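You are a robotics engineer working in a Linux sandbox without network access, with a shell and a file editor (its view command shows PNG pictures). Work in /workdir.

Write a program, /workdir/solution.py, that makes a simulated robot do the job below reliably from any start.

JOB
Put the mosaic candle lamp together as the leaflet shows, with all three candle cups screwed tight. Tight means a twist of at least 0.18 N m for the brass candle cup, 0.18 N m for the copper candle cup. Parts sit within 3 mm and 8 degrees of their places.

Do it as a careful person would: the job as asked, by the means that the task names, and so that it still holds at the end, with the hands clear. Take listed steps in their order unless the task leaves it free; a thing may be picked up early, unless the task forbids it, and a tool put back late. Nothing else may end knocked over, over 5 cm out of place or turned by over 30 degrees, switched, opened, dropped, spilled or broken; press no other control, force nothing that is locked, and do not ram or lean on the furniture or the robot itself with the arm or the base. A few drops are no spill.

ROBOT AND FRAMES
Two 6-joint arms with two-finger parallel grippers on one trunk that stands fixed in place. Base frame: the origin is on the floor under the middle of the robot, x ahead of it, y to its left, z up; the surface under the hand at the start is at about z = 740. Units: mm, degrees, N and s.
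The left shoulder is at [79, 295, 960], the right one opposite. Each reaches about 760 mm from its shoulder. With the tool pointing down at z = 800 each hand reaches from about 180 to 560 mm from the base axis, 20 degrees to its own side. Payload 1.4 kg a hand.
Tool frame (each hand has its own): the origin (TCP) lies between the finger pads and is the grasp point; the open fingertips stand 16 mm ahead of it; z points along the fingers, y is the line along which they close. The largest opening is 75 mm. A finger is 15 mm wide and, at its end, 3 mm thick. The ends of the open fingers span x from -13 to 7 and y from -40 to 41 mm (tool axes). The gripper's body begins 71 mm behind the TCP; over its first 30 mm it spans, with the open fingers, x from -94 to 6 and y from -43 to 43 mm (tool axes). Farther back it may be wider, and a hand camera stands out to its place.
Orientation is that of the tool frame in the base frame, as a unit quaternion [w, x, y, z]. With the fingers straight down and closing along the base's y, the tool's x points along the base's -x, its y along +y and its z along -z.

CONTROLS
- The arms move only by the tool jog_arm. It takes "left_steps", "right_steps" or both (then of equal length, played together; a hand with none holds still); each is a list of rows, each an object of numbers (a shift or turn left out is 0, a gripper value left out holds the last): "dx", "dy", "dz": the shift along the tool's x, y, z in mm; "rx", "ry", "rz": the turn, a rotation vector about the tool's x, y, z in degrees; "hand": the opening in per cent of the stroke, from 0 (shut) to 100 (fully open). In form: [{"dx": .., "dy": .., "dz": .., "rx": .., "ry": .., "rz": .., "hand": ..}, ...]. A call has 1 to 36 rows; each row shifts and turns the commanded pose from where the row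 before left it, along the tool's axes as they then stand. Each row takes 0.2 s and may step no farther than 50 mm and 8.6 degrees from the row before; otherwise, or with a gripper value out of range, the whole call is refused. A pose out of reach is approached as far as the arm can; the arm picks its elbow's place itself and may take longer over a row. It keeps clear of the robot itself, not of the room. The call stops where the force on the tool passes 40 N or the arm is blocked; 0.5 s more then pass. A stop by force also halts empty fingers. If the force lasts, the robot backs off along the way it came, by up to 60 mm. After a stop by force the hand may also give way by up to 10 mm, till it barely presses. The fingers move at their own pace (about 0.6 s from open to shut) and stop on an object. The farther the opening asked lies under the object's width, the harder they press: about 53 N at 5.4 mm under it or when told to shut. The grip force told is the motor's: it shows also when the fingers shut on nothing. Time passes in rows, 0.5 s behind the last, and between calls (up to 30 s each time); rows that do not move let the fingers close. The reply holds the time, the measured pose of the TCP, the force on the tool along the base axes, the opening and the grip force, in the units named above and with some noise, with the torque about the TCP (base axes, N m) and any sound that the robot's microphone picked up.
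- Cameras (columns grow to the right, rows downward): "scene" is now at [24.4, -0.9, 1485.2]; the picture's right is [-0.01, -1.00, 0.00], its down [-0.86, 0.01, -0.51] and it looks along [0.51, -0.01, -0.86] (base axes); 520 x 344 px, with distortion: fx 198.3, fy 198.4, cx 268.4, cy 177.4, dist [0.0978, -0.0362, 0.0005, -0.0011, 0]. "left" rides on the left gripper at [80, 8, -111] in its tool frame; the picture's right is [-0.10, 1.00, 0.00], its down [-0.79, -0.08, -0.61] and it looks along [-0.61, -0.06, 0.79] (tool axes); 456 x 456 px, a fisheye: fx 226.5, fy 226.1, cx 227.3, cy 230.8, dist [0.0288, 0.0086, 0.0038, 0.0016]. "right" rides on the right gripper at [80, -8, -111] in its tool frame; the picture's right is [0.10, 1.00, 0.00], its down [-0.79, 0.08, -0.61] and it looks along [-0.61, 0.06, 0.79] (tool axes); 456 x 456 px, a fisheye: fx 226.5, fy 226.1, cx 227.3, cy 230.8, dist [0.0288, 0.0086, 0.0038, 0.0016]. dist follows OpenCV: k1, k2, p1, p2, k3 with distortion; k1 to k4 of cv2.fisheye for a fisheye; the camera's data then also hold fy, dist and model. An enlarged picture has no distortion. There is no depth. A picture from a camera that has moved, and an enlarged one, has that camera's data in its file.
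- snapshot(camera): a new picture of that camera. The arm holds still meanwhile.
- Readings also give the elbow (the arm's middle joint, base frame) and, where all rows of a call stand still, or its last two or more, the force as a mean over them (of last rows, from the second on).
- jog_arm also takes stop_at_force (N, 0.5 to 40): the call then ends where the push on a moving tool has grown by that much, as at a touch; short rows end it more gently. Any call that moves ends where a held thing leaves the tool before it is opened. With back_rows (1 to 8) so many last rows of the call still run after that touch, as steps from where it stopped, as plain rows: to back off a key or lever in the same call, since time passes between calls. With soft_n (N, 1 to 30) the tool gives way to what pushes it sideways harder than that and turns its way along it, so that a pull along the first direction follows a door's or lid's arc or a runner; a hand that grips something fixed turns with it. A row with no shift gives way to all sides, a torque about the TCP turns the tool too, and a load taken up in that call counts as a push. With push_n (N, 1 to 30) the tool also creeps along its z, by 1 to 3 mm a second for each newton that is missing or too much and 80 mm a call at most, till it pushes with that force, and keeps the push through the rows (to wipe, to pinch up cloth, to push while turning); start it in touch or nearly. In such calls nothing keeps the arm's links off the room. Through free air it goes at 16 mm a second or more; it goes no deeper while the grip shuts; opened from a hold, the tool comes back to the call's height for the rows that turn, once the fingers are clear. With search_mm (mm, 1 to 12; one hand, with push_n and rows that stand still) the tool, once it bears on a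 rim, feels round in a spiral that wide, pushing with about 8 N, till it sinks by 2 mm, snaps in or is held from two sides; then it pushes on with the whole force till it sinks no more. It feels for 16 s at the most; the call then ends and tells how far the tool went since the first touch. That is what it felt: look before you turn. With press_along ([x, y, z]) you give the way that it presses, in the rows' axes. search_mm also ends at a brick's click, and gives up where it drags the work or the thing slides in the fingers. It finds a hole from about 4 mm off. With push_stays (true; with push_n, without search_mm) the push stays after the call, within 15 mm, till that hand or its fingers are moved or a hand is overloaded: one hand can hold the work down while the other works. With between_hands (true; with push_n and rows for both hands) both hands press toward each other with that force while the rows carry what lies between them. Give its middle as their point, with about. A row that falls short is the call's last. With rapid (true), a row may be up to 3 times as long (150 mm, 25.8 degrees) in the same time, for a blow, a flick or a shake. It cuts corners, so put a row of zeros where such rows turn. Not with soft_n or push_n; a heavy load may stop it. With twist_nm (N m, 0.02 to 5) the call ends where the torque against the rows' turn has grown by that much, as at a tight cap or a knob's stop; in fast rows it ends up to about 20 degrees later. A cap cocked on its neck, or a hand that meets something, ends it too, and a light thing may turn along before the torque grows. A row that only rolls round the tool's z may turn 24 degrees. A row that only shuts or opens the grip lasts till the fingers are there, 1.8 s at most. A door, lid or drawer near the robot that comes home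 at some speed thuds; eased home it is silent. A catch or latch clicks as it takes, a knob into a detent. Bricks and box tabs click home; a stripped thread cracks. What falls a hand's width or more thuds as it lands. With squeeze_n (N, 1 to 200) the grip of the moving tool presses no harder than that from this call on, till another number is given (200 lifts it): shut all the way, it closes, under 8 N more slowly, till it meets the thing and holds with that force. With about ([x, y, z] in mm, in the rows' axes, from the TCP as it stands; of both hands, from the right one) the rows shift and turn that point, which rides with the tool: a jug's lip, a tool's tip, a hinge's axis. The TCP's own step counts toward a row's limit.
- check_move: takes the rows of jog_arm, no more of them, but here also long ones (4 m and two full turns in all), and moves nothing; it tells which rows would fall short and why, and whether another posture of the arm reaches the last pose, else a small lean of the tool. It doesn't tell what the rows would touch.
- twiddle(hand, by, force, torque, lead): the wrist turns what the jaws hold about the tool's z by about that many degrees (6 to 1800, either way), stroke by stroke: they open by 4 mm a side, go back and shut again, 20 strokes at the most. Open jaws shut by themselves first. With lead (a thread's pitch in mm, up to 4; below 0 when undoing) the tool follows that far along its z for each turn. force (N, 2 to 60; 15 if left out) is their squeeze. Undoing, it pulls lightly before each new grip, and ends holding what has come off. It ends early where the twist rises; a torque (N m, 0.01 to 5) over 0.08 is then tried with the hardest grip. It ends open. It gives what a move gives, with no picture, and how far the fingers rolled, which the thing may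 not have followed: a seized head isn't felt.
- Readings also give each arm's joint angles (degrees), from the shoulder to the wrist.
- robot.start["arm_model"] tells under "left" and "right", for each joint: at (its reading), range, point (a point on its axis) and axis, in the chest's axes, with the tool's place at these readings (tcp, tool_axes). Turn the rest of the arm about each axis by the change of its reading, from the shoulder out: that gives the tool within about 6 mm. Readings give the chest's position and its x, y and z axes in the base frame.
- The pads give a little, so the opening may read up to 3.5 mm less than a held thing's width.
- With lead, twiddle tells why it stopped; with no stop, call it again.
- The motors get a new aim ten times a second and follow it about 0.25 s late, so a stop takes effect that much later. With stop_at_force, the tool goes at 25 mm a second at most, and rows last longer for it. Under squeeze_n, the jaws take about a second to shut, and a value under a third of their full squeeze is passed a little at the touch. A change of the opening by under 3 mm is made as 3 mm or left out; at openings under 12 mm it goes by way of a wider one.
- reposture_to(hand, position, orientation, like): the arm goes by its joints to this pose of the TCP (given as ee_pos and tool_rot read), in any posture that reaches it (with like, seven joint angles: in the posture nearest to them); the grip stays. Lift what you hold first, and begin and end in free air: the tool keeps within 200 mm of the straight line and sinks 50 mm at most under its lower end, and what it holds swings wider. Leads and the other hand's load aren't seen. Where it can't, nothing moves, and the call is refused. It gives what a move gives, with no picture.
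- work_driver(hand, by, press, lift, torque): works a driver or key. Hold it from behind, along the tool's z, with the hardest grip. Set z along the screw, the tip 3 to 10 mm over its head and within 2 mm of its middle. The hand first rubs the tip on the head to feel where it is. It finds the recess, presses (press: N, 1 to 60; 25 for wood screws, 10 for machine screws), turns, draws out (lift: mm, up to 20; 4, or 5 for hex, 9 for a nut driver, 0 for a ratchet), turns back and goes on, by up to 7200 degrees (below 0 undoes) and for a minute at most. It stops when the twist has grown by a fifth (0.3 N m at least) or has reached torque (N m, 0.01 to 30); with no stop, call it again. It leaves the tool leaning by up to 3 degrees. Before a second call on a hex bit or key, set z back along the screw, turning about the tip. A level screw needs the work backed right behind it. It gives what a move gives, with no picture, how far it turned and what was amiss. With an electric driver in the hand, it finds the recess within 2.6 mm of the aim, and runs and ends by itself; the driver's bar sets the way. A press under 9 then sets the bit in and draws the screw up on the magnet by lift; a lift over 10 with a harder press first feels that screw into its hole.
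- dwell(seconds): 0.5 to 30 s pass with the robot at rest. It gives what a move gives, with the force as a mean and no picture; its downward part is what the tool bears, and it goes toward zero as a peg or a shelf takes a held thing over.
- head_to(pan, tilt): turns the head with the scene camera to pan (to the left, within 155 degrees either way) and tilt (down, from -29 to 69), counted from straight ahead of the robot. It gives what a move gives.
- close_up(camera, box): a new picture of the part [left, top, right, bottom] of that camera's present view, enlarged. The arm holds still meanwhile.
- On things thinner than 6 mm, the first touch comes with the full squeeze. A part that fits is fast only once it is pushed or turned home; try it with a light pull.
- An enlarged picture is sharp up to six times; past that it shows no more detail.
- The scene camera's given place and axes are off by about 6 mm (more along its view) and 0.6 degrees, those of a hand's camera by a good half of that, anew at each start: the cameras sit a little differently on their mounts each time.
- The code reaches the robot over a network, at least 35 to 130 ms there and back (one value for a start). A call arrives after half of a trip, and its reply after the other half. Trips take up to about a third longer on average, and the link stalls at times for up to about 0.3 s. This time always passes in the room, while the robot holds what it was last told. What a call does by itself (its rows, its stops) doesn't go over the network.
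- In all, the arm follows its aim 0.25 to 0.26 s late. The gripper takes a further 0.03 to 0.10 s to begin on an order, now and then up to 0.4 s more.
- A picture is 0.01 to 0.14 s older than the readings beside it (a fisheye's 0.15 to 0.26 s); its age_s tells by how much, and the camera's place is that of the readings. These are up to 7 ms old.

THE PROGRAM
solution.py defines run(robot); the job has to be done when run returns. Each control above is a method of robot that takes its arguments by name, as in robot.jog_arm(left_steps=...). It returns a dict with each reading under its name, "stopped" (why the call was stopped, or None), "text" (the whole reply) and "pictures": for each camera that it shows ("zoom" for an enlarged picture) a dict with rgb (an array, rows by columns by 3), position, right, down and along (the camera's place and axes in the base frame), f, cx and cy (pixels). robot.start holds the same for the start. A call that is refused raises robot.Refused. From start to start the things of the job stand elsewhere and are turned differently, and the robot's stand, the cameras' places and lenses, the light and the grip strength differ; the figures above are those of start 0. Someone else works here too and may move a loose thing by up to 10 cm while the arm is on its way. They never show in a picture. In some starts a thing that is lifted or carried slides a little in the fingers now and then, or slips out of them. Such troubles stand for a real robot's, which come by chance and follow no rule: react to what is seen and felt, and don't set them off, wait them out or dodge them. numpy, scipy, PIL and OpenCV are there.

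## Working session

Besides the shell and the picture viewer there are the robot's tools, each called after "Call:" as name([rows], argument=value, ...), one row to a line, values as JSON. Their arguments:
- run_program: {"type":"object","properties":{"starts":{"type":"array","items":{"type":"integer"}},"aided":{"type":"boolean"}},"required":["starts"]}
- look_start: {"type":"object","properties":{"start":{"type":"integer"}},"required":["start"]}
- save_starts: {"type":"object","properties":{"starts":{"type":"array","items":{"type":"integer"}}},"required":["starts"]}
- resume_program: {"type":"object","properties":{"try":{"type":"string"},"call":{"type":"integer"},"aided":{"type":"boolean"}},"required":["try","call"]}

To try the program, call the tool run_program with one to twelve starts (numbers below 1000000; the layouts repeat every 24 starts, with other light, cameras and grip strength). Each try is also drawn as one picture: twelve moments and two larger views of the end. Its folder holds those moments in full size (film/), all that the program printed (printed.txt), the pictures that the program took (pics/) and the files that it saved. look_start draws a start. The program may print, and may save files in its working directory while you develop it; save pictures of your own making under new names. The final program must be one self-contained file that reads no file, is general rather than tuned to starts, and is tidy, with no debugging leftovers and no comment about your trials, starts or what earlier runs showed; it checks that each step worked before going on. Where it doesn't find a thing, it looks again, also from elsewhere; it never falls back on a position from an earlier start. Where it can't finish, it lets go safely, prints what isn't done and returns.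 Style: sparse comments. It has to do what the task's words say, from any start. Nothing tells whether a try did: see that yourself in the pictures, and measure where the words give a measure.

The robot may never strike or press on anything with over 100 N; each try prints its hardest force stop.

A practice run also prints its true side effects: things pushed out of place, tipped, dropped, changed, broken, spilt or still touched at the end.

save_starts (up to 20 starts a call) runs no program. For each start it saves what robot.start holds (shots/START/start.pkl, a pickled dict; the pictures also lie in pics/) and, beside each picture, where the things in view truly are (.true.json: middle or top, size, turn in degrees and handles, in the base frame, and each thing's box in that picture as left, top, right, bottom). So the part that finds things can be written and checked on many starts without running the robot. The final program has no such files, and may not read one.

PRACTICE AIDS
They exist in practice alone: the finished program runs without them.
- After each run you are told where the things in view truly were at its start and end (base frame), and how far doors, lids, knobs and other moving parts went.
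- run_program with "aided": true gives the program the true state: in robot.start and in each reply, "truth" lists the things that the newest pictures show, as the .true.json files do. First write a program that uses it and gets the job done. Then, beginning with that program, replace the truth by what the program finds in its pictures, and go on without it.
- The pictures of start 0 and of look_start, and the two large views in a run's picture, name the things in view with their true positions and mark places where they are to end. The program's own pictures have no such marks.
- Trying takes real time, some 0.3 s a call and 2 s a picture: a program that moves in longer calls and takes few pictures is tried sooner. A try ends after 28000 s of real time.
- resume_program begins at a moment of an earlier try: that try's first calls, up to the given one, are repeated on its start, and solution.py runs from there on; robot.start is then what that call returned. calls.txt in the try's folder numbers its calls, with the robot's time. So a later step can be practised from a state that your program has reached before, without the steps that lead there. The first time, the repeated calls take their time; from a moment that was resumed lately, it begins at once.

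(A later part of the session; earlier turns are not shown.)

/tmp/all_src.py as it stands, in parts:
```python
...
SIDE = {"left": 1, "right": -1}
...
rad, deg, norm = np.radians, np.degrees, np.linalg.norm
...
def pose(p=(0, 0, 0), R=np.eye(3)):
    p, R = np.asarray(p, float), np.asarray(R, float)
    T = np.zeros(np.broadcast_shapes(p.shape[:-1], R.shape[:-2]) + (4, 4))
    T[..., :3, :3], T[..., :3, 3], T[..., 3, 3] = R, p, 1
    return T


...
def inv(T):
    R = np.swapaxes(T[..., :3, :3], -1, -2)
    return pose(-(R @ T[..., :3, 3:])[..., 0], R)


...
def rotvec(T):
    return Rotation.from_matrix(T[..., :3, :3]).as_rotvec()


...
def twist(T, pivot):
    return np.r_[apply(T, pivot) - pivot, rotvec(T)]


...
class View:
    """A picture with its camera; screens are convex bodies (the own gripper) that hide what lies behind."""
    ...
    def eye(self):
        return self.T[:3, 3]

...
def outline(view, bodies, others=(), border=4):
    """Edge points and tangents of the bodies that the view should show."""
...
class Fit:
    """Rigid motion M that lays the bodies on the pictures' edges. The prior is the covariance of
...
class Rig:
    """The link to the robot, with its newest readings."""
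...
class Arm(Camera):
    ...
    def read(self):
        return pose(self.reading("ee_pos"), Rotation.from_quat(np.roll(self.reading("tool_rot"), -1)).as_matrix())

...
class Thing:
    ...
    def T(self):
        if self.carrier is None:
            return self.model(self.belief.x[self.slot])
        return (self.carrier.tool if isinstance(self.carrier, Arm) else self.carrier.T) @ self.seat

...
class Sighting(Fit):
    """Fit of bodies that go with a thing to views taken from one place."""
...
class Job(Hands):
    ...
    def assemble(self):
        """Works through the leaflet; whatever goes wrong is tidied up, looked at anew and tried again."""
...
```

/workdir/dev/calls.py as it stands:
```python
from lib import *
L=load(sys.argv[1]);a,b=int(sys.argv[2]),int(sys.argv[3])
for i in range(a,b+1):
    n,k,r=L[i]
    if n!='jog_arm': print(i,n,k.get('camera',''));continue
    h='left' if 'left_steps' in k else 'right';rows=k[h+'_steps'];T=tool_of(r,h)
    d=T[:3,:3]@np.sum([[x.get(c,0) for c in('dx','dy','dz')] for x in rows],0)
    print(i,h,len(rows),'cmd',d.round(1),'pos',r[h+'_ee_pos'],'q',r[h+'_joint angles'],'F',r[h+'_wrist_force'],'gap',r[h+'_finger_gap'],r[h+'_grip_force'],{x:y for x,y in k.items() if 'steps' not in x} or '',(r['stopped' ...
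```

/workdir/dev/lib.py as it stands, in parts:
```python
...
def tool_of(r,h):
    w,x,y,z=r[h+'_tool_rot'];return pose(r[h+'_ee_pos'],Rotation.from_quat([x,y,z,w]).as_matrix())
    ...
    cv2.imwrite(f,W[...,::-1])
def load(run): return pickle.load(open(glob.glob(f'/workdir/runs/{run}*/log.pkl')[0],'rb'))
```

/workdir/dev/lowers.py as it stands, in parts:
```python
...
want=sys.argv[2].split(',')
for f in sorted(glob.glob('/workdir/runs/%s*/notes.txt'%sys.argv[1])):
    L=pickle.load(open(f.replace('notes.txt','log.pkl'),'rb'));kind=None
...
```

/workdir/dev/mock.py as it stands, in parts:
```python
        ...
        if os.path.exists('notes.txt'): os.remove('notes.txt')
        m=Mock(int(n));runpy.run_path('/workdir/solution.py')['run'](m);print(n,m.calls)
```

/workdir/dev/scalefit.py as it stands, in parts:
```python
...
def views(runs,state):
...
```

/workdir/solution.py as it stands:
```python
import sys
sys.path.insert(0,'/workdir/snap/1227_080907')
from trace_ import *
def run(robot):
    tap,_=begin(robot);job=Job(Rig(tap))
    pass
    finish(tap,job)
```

```bash
cd /workdir/dev; cat > creep.py <<'E'
from lib import *
L=load('027_start6');mount={h:inv(tool_of(L[0][2],h))@View(L[0][2]['pictures'][h]).T for h in SIDE};last=L[0]
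for i,(n,k,r) in enumerate(L[:392]):
    if n=='jog_arm': last=(n,k,r)
    if n in('close_up','snapshot') and k['camera']=='left' and i>225:
        h='left';p=list(r['pictures'].values())[0];u,_,v=np.linalg.svd(np.c_[p['right'],p['down'],p['along']]);T=pose(p['position'],u@v)@inv(mount[h])
        d=inv(tool_of(last[2],h))@T
        print(i,n,d[:3,3].round(2),deg(rotvec(d)).round(2),'cam',(inv(tool_of(last[2],h))@pose(p['position']))[:3,3].round(2), last[2]['left_tool_rot'],p['right'])
print(L[338][2]['text']);print(L[337][2]['text'][:900])
E
python3 creep.py
```

```text
231 close_up [ 0.76 -0.89  0.34] [-0.   -0.06 -0.08] cam [  80.13    6.55 -110.75] [-0.131, -0.475, 0.867, -0.076] [-0.79  0.61 -0.04]
232 close_up [ 0.67 -0.82  0.31] [-0.01 -0.06 -0.08] cam [  80.05    6.6  -110.77] [-0.131, -0.475, 0.867, -0.076] [-0.79  0.61 -0.04]
264 close_up [ 0.5  -1.01 -0.17] [ 0.03 -0.02 -0.02] cam [  79.8     6.57 -111.31] [-0.135, -0.473, 0.867, -0.081] [-0.79  0.61 -0.04]
265 close_up [ 0.54 -1.01 -0.27] [ 0.03 -0.02 -0.02] cam [  79.83    6.57 -111.41] [-0.135, -0.473, 0.867, -0.081] [-0.79  0.61 -0.04]
267 close_up [0.49 1.42 0.37] [-0.05  0.16 -0.01] cam [  79.43    8.87 -111.03] [-0.022, 0.568, 0.822, 0.014] [ 0.97  0.26 -0.01]
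268 snapshot [0.49 1.43 0.37] [-0.06  0.16 -0.  ] cam [  79.43    8.87 -111.03] [-0.022, 0.568, 0.822, 0.014] [ 0.97  0.26 -0.01]
270 close_up [0.67 1.1  0.6 ] [-0.08  0.01 -0.07] cam [  79.9     8.41 -110.6 ] [-0.023, 0.57, 0.821, 0.018] [ 0.97  0.26 -0.  ]
272 close_up [0.53 1.49 0.1 ] [-0.1   0.03 -0.04] cam [  79.72    8.81 -111.13] [-0.022, 0.575, 0.818, 0.019] [0.97 0.25 0.  ]
277 close_up [0.67 1.5  0.05] [-0.04  0.1  -0.05] cam [  79.74    8.9  -111.26] [-0.019, 0.576, 0.817, 0.02] [0.97 0.24 0.01]
279 close_up [1.03 1.41 0.55] [0.04 0.21 0.03] cam [  79.86    9.09 -110.91] [0.004, 0.727, 0.686, 0.025] [ 0.99 -0.16  0.04]
280 close_up [1.03 1.41 0.55] [0.04 0.21 0.03] cam [  79.86    9.09 -110.91] [0.004, 0.727, 0.686, 0.025] [ 0.99 -0.16  0.04]
284 close_up [0.97 1.29 0.62] [-0.07  0.16 -0.02] cam [  79.9     8.69 -110.79] [0.002, 0.726, 0.687, 0.028] [ 0.99 -0.15  0.04]
285 close_up [1.06 1.55 0.62] [-0.07  0.16 -0.06] cam [  80.01    8.88 -110.77] [0.002, 0.726, 0.687, 0.028] [ 0.99 -0.15  0.04]
304 close_up [1.08 1.53 0.22] [-0.07  0.1   0.01] cam [  80.13    8.96 -111.1 ] [0.005, 0.723, 0.691, 0.021] [ 0.99 -0.14  0.04]
306 snapshot [ 1.36 -0.85 -0.06] [ 0.05 -0.   -0.08] cam [  80.63    6.69 -111.21] [-0.003, -0.676, 0.735, 0.049] [-0.98  0.18  0.08]
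307 close_up [ 1.37 -0.84 -0.05] [ 0.05 -0.   -0.09] cam [  80.63    6.69 -111.21] [-0.003, -0.676, 0.735, 0.049] [-0.98  0.18  0.08]
310 close_up [ 1.56 -1.07 -0.09] [ 0.07  0.02 -0.02] cam [  80.77    6.61 -111.28] [-0.017, -0.684, 0.728, 0.039] [-0.98  0.16  0.08]
324 close_up [ 1.47 -1.04  0.33] [ 0.04 -0.04 -0.06] cam [  80.8     6.52 -110.78] [-0.012, -0.681, 0.731, 0.034] [-0.98  0.17  0.07]
326 close_up [ 1.56 -1.09 -0.09] [ 0.1  -0.08 -0.05] cam [  80.97    6.59 -111.13] [-0.004, -0.682, 0.731, 0.031] [-0.98  0.16  0.05]
327 snapshot [ 1.56 -1.09 -0.09] [ 0.1  -0.08 -0.05] cam [  80.97    6.59 -111.13] [-0.004, -0.682, 0.731, 0.031] [-0.98  0.16  0.05]
330 close_up [ 1.51 -1.17  0.24] [ 0.18 -0.03  0.06] cam [  80.8     6.81 -110.87] [-0.007, -0.683, 0.73, 0.033] [-0.98  0.16  0.06]
332 close_up [ 1.04 -0.93  0.39] [ 0.13 -0.01  0.04] cam [  80.31    6.93 -110.75] [-0.007, -0.683, 0.73, 0.033] [-0.98  0.16  0.06]
338 close_up [ 1.19 -0.84  0.06] [ 0.1   0.02 -0.05] cam [  80.41    6.84 -111.12] [-0.002, -0.682, 0.731, 0.036] [-0.98  0.16  0.06]
340 close_up [1.16 1.48 0.36] [-0.02  0.08  0.04] cam [  80.25    9.06 -110.92] [-0.007, 0.722, 0.691, 0.034] [ 0.99 -0.14  0.03]
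341 close_up [1.16 1.48 0.37] [-0.02  0.08  0.04] cam [  80.25    9.06 -110.92] [-0.007, 0.722, 0.691, 0.034] [ 0.99 -0.14  0.03]
345 close_up [1.14 1.39 1.04] [ 0.05  0.23 -0.04] cam [  79.95    8.97 -110.44] [-0.008, 0.726, 0.687, 0.033] [ 0.99 -0.15  0.03]
346 close_up [1.27 1.34 1.27] [ 0.06  0.25 -0.04] cam [  80.04    8.96 -110.24] [-0.008, 0.726, 0.687, 0.033] [ 0.99 -0.15  0.03]
376 close_up [ 0.95  1.77 -0.15] [0.01 0.04 0.05] cam [  80.11    9.42 -111.38] [-0.005, 0.725, 0.688, 0.035] [ 0.99 -0.15  0.04]
377 close_up [ 1.09  1.64 -0.22] [0.02 0.06 0.06] cam [  80.21    9.31 -111.48] [-0.005, 0.725, 0.688, 0.035] [ 0.99 -0.15  0.04]
379 close_up [0.36 0.92 0.56] [-0.1 -0.   0. ] cam [  79.62    8.29 -110.62] [0.09, 0.36, 0.928, -0.025] [0.74 0.67 0.04]
380 snapshot [0.36 0.92 0.56] [-0.1 -0.   0. ] cam [  79.62    8.29 -110.62] [0.09, 0.36, 0.928, -0.025] [0.74 0.67 0.04]
383 close_up [0.18 0.84 0.46] [-0.11  0.    0.09] cam [  79.41    8.3  -110.73] [0.095, 0.366, 0.925, -0.027] [0.75 0.66 0.04]
385 close_up [0.02 0.9  0.6 ] [-0.04  0.03 -0.01] cam [  79.21    8.36 -110.62] [0.098, 0.367, 0.925, -0.027] [0.75 0.66 0.04]
391 close_up [0.11 1.13 0.83] [-0.02  0.01  0.03] cam [  79.34    8.69 -110.35] [0.097, 0.366, 0.925, -0.028] [0.75 0.66 0.04]
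0.63 times; it has an f, cx and cy of its own
time: 511.6
left_ee_pos: [256.1, 354.1, 853.0]
left_tool_rot: [-0.002, -0.682, 0.731, 0.036]
left_wrist_force: [-0.6, -0.2, -5.0]
left_mean force: [-0.19, 0.46, -3.75]
left_ft_torque: [0.01, -0.01, 0.01]
left_finger_gap: 29.8
left_grip_force: 51.9
left_joint angles: [-23.4, -1.8, 0.0, 136.3, 47.1, 93.8, 62.7]
left_elbow: [71.0, 305.1, 1224.0]
right_ee_pos: [232.4, -469.9, 1047.2]
right_tool_rot: [0.13, 0.375, 0.916, -0.066]
right_wrist_force: [0.4, -0.8, 0.0]
right_mean force: [0.18, -0.05, -0.28]
right_ft_torque: [0.02, -0.02, -0.01]
right_finger_gap: 57.0
right_grip_force: 0.0
right_joint angles: [-43.6, -10.3, 0.0, 97.9, 75.7, 91.6, 0.7]
right_elbow: [39.9, -281.1, 1220.1]
left joints allow a turn about the tool's z of: [200.0, -50.0]
chest position: [-0.3, 0.1, 959.9]
chest axes: [[1.0, 0.0, 0.0], [0.0, 1.0, 0.0], [0.0, 0.0, 1.0]]
head pan, tilt: [0.1, 58.0]
```

```bash
cd /workdir/dev; cat > creep.py <<'E'
from lib import *
for s in (2,4,5,7,8):
  L=load('027_start%d'%s)
  for h in SIDE:
    A,y,t,first=[],[],[],[];last=L[0];rot=[]
    for i,(n,k,r) in enumerate(L):
        if n=='jog_arm': last=(n,k,r);cnt=0
        if n in('close_up','snapshot') and k['camera']==h and last[0]=='jog_arm' and cnt==0:
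            cnt=1;p=list(r['pictures'].values())[0];T=tool_of(last[2],h)
            A.append(np.c_[T[:3,:3],np.eye(3)]);y.append(p['position']-T[:3,3]);t.append(last[2]['time']);first.append(len(last[1].get(h+'_steps',[]))>12)
    A,y,first=np.array(A),np.array(y),np.array(first)
    x=np.linalg.lstsq(A.reshape(-1,6),y.ravel(),rcond=None)[0];res=y-A@x
    print(s,h,'m',x[:3],'b',x[3:],'sd',res.std(0),'sweeps',res[first].std(0),'step sd',np.diff(res[first],axis=0).std(0)/1.41,'other',np.diff(res,axis=0).std(0)/1.41)
E
python3 creep.py
```

```text
2 left m [  80.38    7.86 -110.95] b [ 0.47  0.68 -0.05] sd [0.18 0.18 0.17] sweeps [0.17 0.19 0.14] step sd [0.15 0.17 0.14] other [0.18 0.19 0.17]
2 right m [  80.39   -7.88 -110.92] b [ 0.65  0.3  -0.28] sd [0.18 0.18 0.18] sweeps [0.15 0.15 0.16] step sd [0.17 0.16 0.17] other [0.19 0.18 0.19]
4 left m [  80.39    7.89 -110.9 ] b [-0.19  0.94 -0.02] sd [0.2  0.18 0.17] sweeps [0.22 0.19 0.17] step sd [0.23 0.18 0.18] other [0.2  0.18 0.17]
4 right m [  80.4    -7.85 -110.86] b [ 0.28  0.79 -0.27] sd [0.17 0.2  0.19] sweeps [0.15 0.17 0.17] step sd [0.16 0.18 0.17] other [0.17 0.21 0.19]
5 left m [  80.42    7.87 -110.85] b [-0.93 -0.04  0.01] sd [0.17 0.17 0.17] sweeps [0.17 0.15 0.15] step sd [0.17 0.16 0.15] other [0.15 0.19 0.16]
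5 right m [  80.44   -7.87 -110.85] b [-0.72  0.44 -0.29] sd [0.18 0.19 0.19] sweeps [0.17 0.18 0.21] step sd [0.17 0.19 0.23] other [0.17 0.19 0.21]
7 left m [  80.42    7.87 -110.85] b [-0.49 -1.22  0.1 ] sd [0.17 0.18 0.18] sweeps [0.18 0.15 0.18] step sd [0.17 0.16 0.15] other [0.16 0.18 0.17]
7 right m [  80.39   -7.88 -110.9 ] b [-0.9  -0.62 -0.42] sd [0.17 0.16 0.17] sweeps [0.17 0.15 0.15] step sd [0.18 0.14 0.16] other [0.17 0.15 0.17]
8 left m [  80.45    7.87 -110.84] b [-0.19  1.2   0.07] sd [0.18 0.15 0.16] sweeps [0.17 0.16 0.15] step sd [0.19 0.15 0.18] other [0.18 0.15 0.15]
8 right m [  80.42   -7.88 -110.84] b [ 0.37  0.95 -0.35] sd [0.2  0.2  0.18] sweeps [0.17 0.17 0.17] step sd [0.17 0.2  0.17] other [0.2  0.21 0.18]
```

```bash
cd /workdir/dev; ls ../runs/027_start6/pics | sed -n '1,12p' | tr '\n' ' '; ls ../runs/027_start6/pics | grep -E "^3(38|39|40|41)" | tr '\n' ' '; cat > replay.py <<'E'
"""Replays a run offline with the run's own snapshot of the source."""
import sys,re,glob,os,pickle
RUN=glob.glob('/workdir/runs/%s*'%sys.argv[1])[0]
SNAP=re.search(r"insert\(0,'(.*)'\)",open(RUN+'/solution.py').read())[1]
sys.path.insert(0,SNAP)
from lib import *
import lib
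class End(BaseException): pass
class Player:
    class Refused(Exception): pass
    def __init__(s,at=0,stop=10**9):
        s.log=pickle.load(open(RUN+'/log.pkl','rb'));s.i=at;s.stop=stop;s.start=s.log[0][2]
    def reply(s,i):
        r=dict(s.log[i][2]);r['pictures']={c:{**v,'rgb':cv2.imread(RUN+'/pics/%03d_%s.png'%(i,c))[...,::-1].copy()} for c,v in r.get('pictures',{}).items()};return r
    def __getattr__(s,n):
        def f(**k):
            s.i+=1
            if s.i>=min(len(s.log),s.stop): raise End
            assert s.log[s.i][0]==n,(s.i,n,s.log[s.i][0])
            return s.reply(s.i)
        return f
def job_at(state=None,stop=10**9):
    if state is None: p=Player(0,stop);return p,Job(Rig(p))
    job,at=pickle.load(open(RUN+'/state_%s.pkl'%state,'rb'));p=job.rig.robot=Player(at,stop);return p,job
def play(job):
    try: job.assemble()
    except (End,Trouble) as e: print('end',job.rig.robot.i,repr(e))
def tw(v): return np.r_[v[:3],deg(v[3:])].round(2)
E
cat > /tmp/t1.py <<'E'
import sys;sys.path.insert(0,'/workdir/dev')
from replay import *
p,job=job_at('00u0',1100)
acc=Sighting.accept
def accept(s):
    arm=[a for a in job.rig.arms if a.slot is s.views[0].slot or (a.slot[0]==s.views[0].slot[0])]
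    if arm and arm[0].load and s.thing is job.foot:
        f=Fit(s.views,s.bodies,s.pivot,(3,3,3,.03,.03,.03),0,s.fixed,start=s.M)
        E=outline(s.views[0],s.bodies,s.fixed);ntip=(norm(E[:,:3]-s.pivot,axis=1)<6).sum()
        print(p.i,arm[0].load,'tip',ntip,'tight',tw(s.found),'%.2f'%s.match,'loose',tw(twist(f.M,s.pivot)),'%.2f'%f.match,'sd',tw(np.sqrt(np.diag(f.cov)))[[0,2,3]])
    return acc(s)
Sighting.accept=accept
play(job)
E
for s in 5 6 8; do python3 /tmp/t1.py 027_start$s | sed 's/  */ /g'; done
```

```text
000_left.json 000_left.png 000_right.json 000_right.png 000_scene.json 000_scene.png 006_scene.json 006_scene.png 007_zoom.json 007_zoom.png 008_zoom.json 008_zoom.png [ WARN:0@0.668] global loadsave.cpp:275 findDecoder imread_('/workdir/runs/027_start5/pics/054_scene.png'): can't open/read file: check file path/integrity
Traceback (most recent call last):
  File "/tmp/t1.py", line 13, in <module>
    play(job)
    ~~~~^^^^^
  File "/workdir/dev/replay.py", line 26, in play
    try: job.assemble()
         ~~~~~~~~~~~~^^
  File "/workdir/snap/1227_080907/all_src.py", line 2054, in assemble
    self.advance()
    ~~~~~~~~~~~~^^
  File "/workdir/snap/1227_080907/all_src.py", line 2038, in advance
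    self.survey()
    ~~~~~~~~~~~^^
  File "/workdir/snap/1227_080907/all_src.py", line 1478, in survey
    wide = head.turn(0, 58)
  File "/workdir/snap/1227_080907/all_src.py", line 580, in turn
    self.sample = self.rig.picture("scene")
                  ~~~~~~~~~~~~~~~~^^^^^^^^^
  File "/workdir/snap/1227_080907/all_src.py", line 535, in picture
    return self.call("snapshot", camera=camera)["pictures"][camera]
           ~~~~~~~~~^^^^^^^^^^^^^^^^^^^^^^^^^^^
  File "/workdir/snap/1227_080907/all_src.py", line 526, in call
    reply = getattr(self.robot, name)(**arguments)
  File "/workdir/dev/replay.py", line 20, in f
    return s.reply(s.i)
           ~~~~~~~^^^^^
  File "/workdir/dev/replay.py", line 14, in reply
    r=dict(s.log[i][2]);r['pictures']={c:{**v,'rgb':cv2.imread(RUN+'/pics/%03d_%s.png'%(i,c))[...,::-1].copy()} for c,v in r.get('pictures',{}).items()};return r
                                                    ~~~~~~~~~~~~~~~~~~~~~~~~~~~~~~~~~~~~~~~~~^^^^^^^^^^
TypeError: 'NoneType' object is not subscriptable
[ WARN:0@0.346] global loadsave.cpp:275 findDecoder imread_('/workdir/runs/027_start6/pics/057_scene.png'): can't open/read file: check file path/integrity
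Traceback (most recent call last):
  File "/tmp/t1.py", line 13, in <module>
    play(job)
    ~~~~^^^^^
  File "/workdir/dev/replay.py", line 26, in play
    try: job.assemble()
         ~~~~~~~~~~~~^^
  File "/workdir/snap/1227_080907/all_src.py", line 2054, in assemble
    self.advance()
    ~~~~~~~~~~~~^^
  File "/workdir/snap/1227_080907/all_src.py", line 2038, in advance
    self.survey()
    ~~~~~~~~~~~^^
  File "/workdir/snap/1227_080907/all_src.py", line 1478, in survey
    wide = head.turn(0, 58)
  File "/workdir/snap/1227_080907/all_src.py", line 580, in turn
    self.sample = self.rig.picture("scene")
                  ~~~~~~~~~~~~~~~~^^^^^^^^^
  File "/workdir/snap/1227_080907/all_src.py", line 535, in picture
    return self.call("snapshot", camera=camera)["pictures"][camera]
           ~~~~~~~~~^^^^^^^^^^^^^^^^^^^^^^^^^^^
  File "/workdir/snap/1227_080907/all_src.py", line 526, in call
    reply = getattr(self.robot, name)(**arguments)
  File "/workdir/dev/replay.py", line 20, in f
    return s.reply(s.i)
           ~~~~~~~^^^^^
  File "/workdir/dev/replay.py", line 14, in reply
    r=dict(s.log[i][2]);r['pictures']={c:{**v,'rgb':cv2.imread(RUN+'/pics/%03d_%s.png'%(i,c))[...,::-1].copy()} for c,v in r.get('pictures',{}).items()};return r
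                                                    ~~~~~~~~~~~~~~~~~~~~~~~~~~~~~~~~~~~~~~~~~^^^^^^^^^^
TypeError: 'NoneType' object is not subscriptable
[ WARN:0@0.454] global loadsave.cpp:275 findDecoder imread_('/workdir/runs/027_start8/pics/061_scene.png'): can't open/read file: check file path/integrity
Traceback (most recent call last):
  File "/tmp/t1.py", line 13, in <module>
    play(job)
    ~~~~^^^^^
  File "/workdir/dev/replay.py", line 26, in play
    try: job.assemble()
         ~~~~~~~~~~~~^^
  File "/workdir/snap/1227_080907/all_src.py", line 2054, in assemble
    self.advance()
    ~~~~~~~~~~~~^^
  File "/workdir/snap/1227_080907/all_src.py", line 2038, in advance
    self.survey()
    ~~~~~~~~~~~^^
  File "/workdir/snap/1227_080907/all_src.py", line 1478, in survey
    wide = head.turn(0, 58)
  File "/workdir/snap/1227_080907/all_src.py", line 580, in turn
    self.sample = self.rig.picture("scene")
                  ~~~~~~~~~~~~~~~~^^^^^^^^^
  File "/workdir/snap/1227_080907/all_src.py", line 535, in picture
    return self.call("snapshot", camera=camera)["pictures"][camera]
           ~~~~~~~~~^^^^^^^^^^^^^^^^^^^^^^^^^^^
  File "/workdir/snap/1227_080907/all_src.py", line 526, in call
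    reply = getattr(self.robot, name)(**arguments)
  File "/workdir/dev/replay.py", line 20, in f
    return s.reply(s.i)
           ~~~~~~~^^^^^
  File "/workdir/dev/replay.py", line 14, in reply
    r=dict(s.log[i][2]);r['pictures']={c:{**v,'rgb':cv2.imread(RUN+'/pics/%03d_%s.png'%(i,c))[...,::-1].copy()} for c,v in r.get('pictures',{}).items()};return r
                                                    ~~~~~~~~~~~~~~~~~~~~~~~~~~~~~~~~~~~~~~~~~^^^^^^^^^^
TypeError: 'NoneType' object is not subscriptable
```

```bash
cd /workdir/dev; ls ../runs/027_start5/pics/*.png | wc -l; python3 - <<'E'
s=open('replay.py').read()
s=s.replace("s.start=s.log[0][2]\n","""s.start=s.log[0][2]
        files=sorted((f for f in glob.glob(RUN+'/pics/*.png') if not os.path.basename(f).startswith('000')),key=lambda f:int(os.path.basename(f).split('_')[0]))
        idx=[i for i,x in enumerate(s.log) if i and x[2].get('pictures')];assert len(idx)==len(files),(len(idx),len(files));s.file=dict(zip(idx,files))
""").replace("RUN+'/pics/%03d_%s.png'%(i,c)","s.file[i]")
open('replay.py','w').write(s)
E
for s in 5 6 8; do python3 /tmp/t1.py 027_start$s 2>&1 | tail -30| sed 's/  */ /g'; done
```

```text
425
225 brass bell tip 29 tight [-0.09 -0.67 0.38 0.05 0.12 -0.05] 0.87 loose [-0.06 -0.65 0.37 0.05 0.14 -0.24] 0.87 sd [0.11 0.41 0.06]
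230 brass bell tip 13 tight [-0.41 1.14 0.34 0.07 -0.02 0.01] 0.91 loose [-0.51 1.08 0.4 0.09 -0.06 -0. ] 0.91 sd [0.32 0.49 0.12]
284 painted ball tip 29 tight [ 0.2 0.73 2.01 -0.25 0.02 0.03] 0.71 loose [ 0.16 0.76 2.23 -0.27 0.01 0.6 ] 0.72 sd [0.2 0.45 0.05]
292 painted ball tip 0 tight [ 0.3 -0.6 1.13 -0.05 0.03 -0.02] 0.76 loose [ 1.63 0.36 1.4 -0.36 0.45 0. ] 0.76 sd [0.83 0.55 0.3 ]
394 brass bar tip 28 tight [ 1.91 -0.93 1.48 0.46 0.08 -0.02] 0.77 loose [ 2.01 -1.24 1.59 0.61 0.12 -0. ] 0.77 sd [0.11 0.33 0.08]
398 brass bar tip 0 tight [ 1.55 -0.07 1.74 0.09 -0.09 0. ] 0.88 loose [ 1.53 -0.16 1.88 0.13 -0.1 -0.01] 0.89 sd [0.21 0.31 0.11]
451 brass bar tip 29 tight [-0.12 1.46 1.29 0.44 0.12 0.08] 0.82 loose [-0.02 1.18 1.39 0.58 0.16 0.44] 0.82 sd [0.1 0.28 0.07]
455 brass bar tip 0 tight [ 0.81 -0.32 1.47 0.16 -0.08 0.01] 0.86 loose [ 0.84 -0.63 1.56 0.29 -0.07 0. ] 0.87 sd [0.18 0.31 0.11]
535 brass column tip 26 tight [-1.64 -0.88 0.39 -0.03 0.05 -0.01] 0.78 loose [-1.7 -0.58 0.33 -0.14 0.03 -0.06] 0.77 sd [0.16 0.43 0.14]
540 brass column tip 14 tight [ 0.95 0.18 0.36 -0.06 0.03 -0.01] 0.79 loose [ 0.93 0.42 0.42 -0.16 0.02 0.01] 0.80 sd [0.15 0.4 0.14]
680 brass pan tip 24 tight [-0.01 0.99 -0.35 -0.15 -0.02 0. ] 0.76 loose [-0.17 1.35 0.03 -0.3 -0.06 0. ] 0.76 sd [0.19 0.48 0.11]
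685 brass pan tip 0 tight [ 0.17 -0.07 -0.15 -0.22 0.09 0. ] 0.77 loose [ 0.25 0.41 0.01 -0.49 0.14 0. ] 0.77 sd [0.21 0.48 0.12]
end 1100 End()
163 brass bell tip 30 tight [-0.74 0.6 0.65 0.19 0.22 -0.08] 0.90 loose [-0.71 0.59 0.62 0.2 0.23 -0.4 ] 0.90 sd [0.13 0.39 0.05]
168 brass bell tip 12 tight [ 0.82 -0.25 -0.14 0.04 -0.04 -0. ] 0.89 loose [ 0.82 -0.31 -0.22 0.06 -0.04 -0. ] 0.89 sd [0.27 0.55 0.1 ]
223 painted ball tip 30 tight [-0.09 -0. 2.54 -0.19 0.15 -0.11] 0.75 loose [ 0.05 0.27 2.74 -0.29 0.2 -0.53] 0.74 sd [0.1 0.44 0.07]
231 painted ball tip 0 tight [-0.62 0.2 0.78 -0.1 0.14 -0.02] 0.72 loose [ 0.59 1.45 0.66 -0.53 0.55 -0. ] 0.71 sd [0.66 0.54 0.24]
280 brass bar tip 28 tight [0.39 3.07 0.23 0.11 0.2 0.06] 0.68 loose [0.44 2.9 0.29 0.18 0.23 0.37] 0.67 sd [0.09 0.35 0.08]
284 brass bar tip 0 tight [-1.56 -2.04 0.59 -0.03 -0.4 -0.01] 0.88 loose [-1.92 -2.05 0.58 -0.03 -0.55 -0. ] 0.88 sd [0.19 0.32 0.11]
341 brass bar tip 25 tight [-0.19 0.96 0.2 0.2 0.13 -0.02] 0.70 loose [0.27 0.43 0.23 0.4 0.29 0.07] 0.71 sd [0.15 0.34 0.1 ]
345 brass bar tip 0 tight [-0.33 -0.95 -0.03 -0.04 -0.19 -0. ] 0.88 loose [-0.53 -0.88 -0.05 -0.07 -0.28 -0. ] 0.88 sd [0.19 0.32 0.11]
end 529 Trouble('no brass column is to be seen')
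348 brass bell tip 29 tight [-1.08 0.6 0.55 0.05 0.11 0.07] 0.93 loose [-1.06 0.59 0.6 0.06 0.11 0.33] 0.93 sd [0.09 0.42 0.08]
354 brass bell tip 0 tight [-0.34 0.87 0.58 0.08 -0.03 0.08] 0.92 loose [-1.05 1.19 0.64 -0.02 -0.26 0.07] 0.92 sd [1.08 0.46 0.32]
399 painted ball tip 30 tight [ 3.26 -2.97 1.66 -0.34 0.15 0.26] 0.80 loose [ 3.66 -3.01 1.77 -0.33 0.28 2.87] 0.81 sd [0.12 0.45 0.06]
403 painted ball tip 0 tight [-0.22 -1.7 0.96 -0.17 0.07 -0.02] 0.77 loose [ 1.7 1.58 0.99 -1.25 0.7 -0. ] 0.79 sd [1. 0.57 0.35]
535 brass bar tip 28 tight [ 0.23 -0.35 -0.23 0.09 -0.06 0.02] 0.72 loose [ 0.2 -0.44 -0.23 0.13 -0.08 0.12] 0.73 sd [0.09 0.34 0.07]
540 brass bar tip 0 tight [ 1.09 2.11 -0.04 0.27 0.15 -0.01] 0.92 loose [ 1.29 1.76 -0.1 0.45 0.23 0. ] 0.93 sd [0.21 0.33 0.12]
584 brass column tip 24 tight [ 1.07 -0.1 -0.04 -0.03 -0.02 0.02] 0.73 loose [ 1.06 -0.05 -0.03 -0.05 -0.04 0.09] 0.74 sd [0.14 0.46 0.12]
588 brass column tip 5 tight [ 1.22 -0.06 0.78 -0.02 -0.08 0.03] 0.70 loose [ 1.18 0.77 0.7 -0.29 -0.1 0.22] 0.69 sd [0.15 0.43 0.14]
717 brass pan tip 27 tight [-1.12 0.14 0.02 0.07 0.02 -0. ] 0.80 loose [-1.02 -0. -0.16 0.13 0.06 0. ] 0.81 sd [0.26 0.6 0.11]
722 brass pan tip 0 tight [ 0.33 -1.11 0.03 -0.09 -0.03 0. ] 0.76 loose [ 0.3 -1.02 0.04 -0.16 -0.05 0. ] 0.77 sd [0.3 0.61 0.13]
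end 1100 End()
```

```bash
cd /workdir; python3 - <<'E'
import glob,re,collections,numpy as np
D=collections.defaultdict(list)
for f in sorted(glob.glob('runs/027*/notes.txt')):
    L=open(f).read().split('\n')
    for i,l in enumerate(L):
        m=re.match(r'  fit \d+_\d+_(\S+) (\w+ \w+) m(\S+) n (\d+) s(\d+)',l)
        if m and L[i+1].startswith('  seat') and m[5]=='4': D['hand',m[2]].append(float(m[3]))
        if m and m[1]=='look': D['look',m[2]].append(float(m[3]))
        if l.startswith('  inspect'):
            ms=[re.search(r' m(\S+) n (\d+)',x) for x in L[i-4:i]];D['insp',' '.join(l.split()[2:4])].append(max(float(m[1]) for m in ms))
for k in sorted(D): print(k,len(D[k]),np.sort(D[k])[:4],np.median(D[k]))
E
```

```text
('hand', 'blue shade') 48 [0.68 0.69 0.7  0.71] 0.855
('hand', 'brass bar') 47 [0.63 0.66 0.71 0.72] 0.79
('hand', 'brass bell') 30 [0.64 0.7  0.7  0.71] 0.785
('hand', 'brass column') 32 [0.52 0.52 0.68 0.68] 0.77
('hand', 'brass cup') 72 [0.7  0.71 0.73 0.73] 0.91
('hand', 'brass pan') 51 [0.64 0.67 0.68 0.68] 0.8
('hand', 'copper cup') 42 [0.66 0.66 0.69 0.7 ] 0.9
('hand', 'painted ball') 24 [0.69 0.71 0.72 0.74] 0.785
('hand', 'red shade') 21 [0.71 0.73 0.74 0.74] 0.83
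('hand', 'white candle') 57 [0.76 0.81 0.81 0.82] 0.97
('insp', 'blue shade') 10 [0.81 0.82 0.83 0.84] 0.86
('insp', 'brass bar') 6 [0.75 0.75 0.75 0.76] 0.755
('insp', 'brass bell') 6 [0.61 0.63 0.64 0.65] 0.645
('insp', 'brass column') 8 [0.14 0.16 0.19 0.8 ] 0.805
('insp', 'brass cup') 91 [0.77 0.77 0.77 0.77] 0.89
('insp', 'brass pan') 16 [0.71 0.76 0.81 0.81] 0.89
('insp', 'copper cup') 46 [0.79 0.8  0.81 0.81] 0.895
('insp', 'painted ball') 6 [0.85 0.89 0.91 0.91] 0.91
('insp', 'red shade') 5 [0.89 0.9  0.9  0.9 ] 0.9
('insp', 'white candle') 15 [0.88 0.93 0.94 0.94] 0.97
('look', 'blue shade') 70 [0.32 0.35 0.47 0.51] 0.86
('look', 'brass bar') 264 [0.38 0.42 0.45 0.47] 0.73
('look', 'brass bell') 52 [0.8  0.83 0.84 0.84] 0.925
('look', 'brass column') 60 [0.7  0.71 0.74 0.74] 0.845
('look', 'brass cup') 89 [0.54 0.55 0.58 0.58] 0.85
('look', 'brass foot') 251 [0.53 0.57 0.58 0.59] 0.79
('look', 'brass pan') 100 [0.65 0.69 0.69 0.7 ] 0.86
('look', 'copper cup') 56 [0.12 0.32 0.49 0.52] 0.835
('look', 'painted ball') 54 [0.75 0.76 0.76 0.76] 0.85
('look', 'red shade') 30 [0.31 0.45 0.79 0.81] 0.9
('look', 'white candle') 145 [0. 0. 0. 0.] 0.97
```

```bash
cd /workdir; grep -B7 -A3 -E "STOP (740|1103)" runs/027_start5/notes.txt | grep -v fit | cut -c1-200; cd dev; python3 calls.py 027_start5 738 742 | cut -c1-220;  python3 calls.py 027_start5 1101 1105 | cut -c1-220; grep -B6 -A6 -E "STOP 243" ../runs/027_start7/notes.txt | grep -v " fit" | cut -c1-600; python3 calls.py 027_start7 239 246 | cut -c1-220
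```

```text
  seat True gap 26.6 mid [ 6.87 -0.02  7.11] lean 88.1
  seat True gap 26.6 mid [ 6.72 -0.81  7.18] lean 88.7
  seat True gap 26.6 mid [ 6.62 -0.83  7.02] lean 87.9
  lower 739 3.0/2.6 3.0/2.5 3.0/2.7 3.0/2.8 3.0/3.5 3.0/0.5 3.0/3.5 2.0/0.3 2.0/1.7 left -0.9 miss [-0.61  1.79 -0.91  0.43  0.19  0.26] F [-0.4, -3.2, 26.6]
   STOP 740 jog_arm stopped in row 1 (right hand): the force on the tool passed its limit at 40 N (the readings are from after the stop); the commanded pose is now the measured one
  set brass cup truth (array([-1.9, -0.5, -0.6]), 27.0, 88)
TAKE 742 brass cup [ 261. -299.  754.] right -69/-32 > 110/55 [380. 140. 740.] w 27 cost 19
--
  seat True gap 26.0 mid [4.33 0.62 6.35] lean 85.0
  seat True gap 26.0 mid [ 5.27 -0.91  6.46] lean 88.9
  seat True gap 26.0 mid [ 5.27 -0.81  6.28] lean 87.7
  lower 1102 3.0/2.5 3.0/3.3 3.0/3.5 3.0/2.2 3.0/3.2 3.0/1.1 3.0/1.9 2.5/1.6 2.0/1.3 left -0.4 miss [-3.7  -3.59 -0.38 -1.2   0.63  0.33] F [-7.2, 9.7, 35.8]
   STOP 1103 jog_arm stopped in row 1 (right hand): the force on the tool passed its limit at 40 N (the readings are from after the stop); the commanded pose is now the measured one
  set copper cup truth (array([-2.8, -1.1,  0.4]), 27.0, 85)
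738 right 3 cmd [-1.8 -0.9 -2. ] pos [255.9, -303.5, 758.1] q [-11.1, 13.4, 0.0, 149.8, 14.8, 90.7, 55.6] F [0.2, -1.7, 22.6] gap 25.8 51.9  
739 right 3 cmd [-1.7 -0.8 -2. ] pos [253.6, -302.5, 756.4] q [-10.9, 13.9, 0.0, 149.9, 14.8, 90.8, 55.7] F [-0.4, -3.2, 26.6] gap 25.8 52.4  
740 right 3 cmd [0. 0. 0.] pos [259.0, -302.0, 756.7] q [-10.8, 13.9, 0.0, 149.7, 13.9, 90.4, 56.0] F [0.3, -0.6, 4.6] gap 45.9 0.5  stopped in row 1 (right hand): the force on the to
741 right 10 cmd [  2.2   0.8 105.6] pos [257.6, -301.6, 860.2] q [-10.5, -6.5, 0.0, 138.8, 45.9, 90.8, 56.0] F [0.6, -0.1, 0.0] gap 36.7 0.0  
742 close_up right
1101 right 3 cmd [ 2.3  2.8 -2.5] pos [250.1, -300.6, 756.5] q [17.2, 10.8, 0.0, 156.8, 10.9, 124.0, 83.2] F [-5.8, 7.8, 32.0] gap 25.8 52.1  
1102 right 3 cmd [ 3.  3. -2.] pos [249.4, -301.2, 755.2] q [17.2, 11.1, 0.0, 157.2, 10.2, 124.2, 82.9] F [-7.2, 9.7, 35.8] gap 25.8 52.5  
1103 right 3 cmd [0. 0. 0.] pos [253.6, -299.5, 756.1] q [17.2, 11.0, 0.0, 156.8, 9.8, 124.0, 82.8] F [0.7, 3.1, 8.9] gap 35.6 0.1  stopped in row 1 (right hand): the force on the to
1104 right 10 cmd [  0.6  -1.2 104.7] pos [251.8, -300.5, 859.4] q [16.9, -13.7, 0.0, 146.0, 45.2, 123.8, 82.5] F [-0.2, 0.7, -1.1] gap 33.6 0.1  
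1105 close_up right
  square 92.64706573439399 (array([-0.3,  2.4, -0.2]), 92.0, 0)
TAKE 200 brass foot [608.  51. 826.] right 12/61 > 57/61 [310. -30. 740.] w 8 cost 10
  lower 210 4.0/3.9 4.0/4.1 2.0/1.7 left -0.8 miss [-0.13 -0.46 -0.83 -0.02  0.02 -0.22] F [-0.3, 0.1, 2.0]
  took gap 9.0 truth (array([-0.2,  2.9, -0.2]), 92.0, 0)
   STOP 243 jog_arm stopped in row 10 (right hand): the force on the tool passed its limit at 40 N (the readings are from after the stop); the commanded pose is now the measured one
  slid z0 t0 F3,3 | z2 t0 F2,-1 | z4 t0 F8,-7 | z4 t2 F10,-8 | z4 t2 F9,-10 | z3 t2 F8,-10 | z3 t2 F8,-11 | z3 t2 F7,-11 | z3 t2 F7,-10 | z2 t2 F7,-11 | z2 t2 F7,-12 | z2 t1 F6,-12 | z1 t1 F6,-13 | z0 t1 F5,-14 | z0 t0 F4,-12 | z0 t0 F3,-14 | z-3 t0 F9,9 goal [310. -30.] 137.647065734394 is [308.89 -32.47] (array([ 2.1,  1.5, -0.2]), 148.0, 0)
239 right 1 cmd [ 0.2 -0.  -0.7] pos [311.9, -26.8, 801.1] q [42.0, 23.4, 0.0, 156.0, -59.2, 76.8, -5.0] F [4.3, 1.0, -12.1] gap 7.7 55.1  
240 right 1 cmd [0.5 0.1 0.4] pos [311.9, -26.8, 801.1] q [42.0, 23.4, 0.0, 156.0, -59.2, 76.8, -5.0] F [3.6, 1.1, -13.2] gap 7.7 55.0  
241 right 1 cmd [ 0.4  0.1 -0.2] pos [311.7, -26.6, 801.0] q [42.1, 23.4, 0.0, 156.0, -59.2, 76.8, -5.0] F [2.5, -0.2, -13.5] gap 7.7 54.8  
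242 right 1 cmd [ 0.4 -0.  -0.3] pos [311.7, -26.6, 801.0] q [42.1, 23.4, 0.0, 156.0, -59.2, 76.8, -5.0] F [2.2, -0.6, -13.1] gap 7.7 55.0  
243 right 10 cmd [-14.1 -19.5 -36. ] pos [310.9, -27.7, 797.9] q [42.0, 24.6, 0.0, 156.5, -61.1, 77.0, -4.8] F [-5.0, -7.7, 8.7] gap 7.7 54.9  stopped in row 10 (right hand): the force on the t
244 right 3 cmd [0. 0. 0.] pos [310.7, -27.1, 797.3] q [42.2, 24.8, 0.0, 156.4, -61.1, 77.0, -4.8] F [-1.0, -0.4, 2.1] gap 21.8 0.0  
245 right 13 cmd [ -0.7  -2.6 142.9] pos [312.7, -28.7, 940.3] q [41.7, -12.1, 0.0, 145.0, -13.2, 76.6, -5.0] F [0.4, 0.2, -1.6] gap 21.8 0.1  
246 close_up right
```

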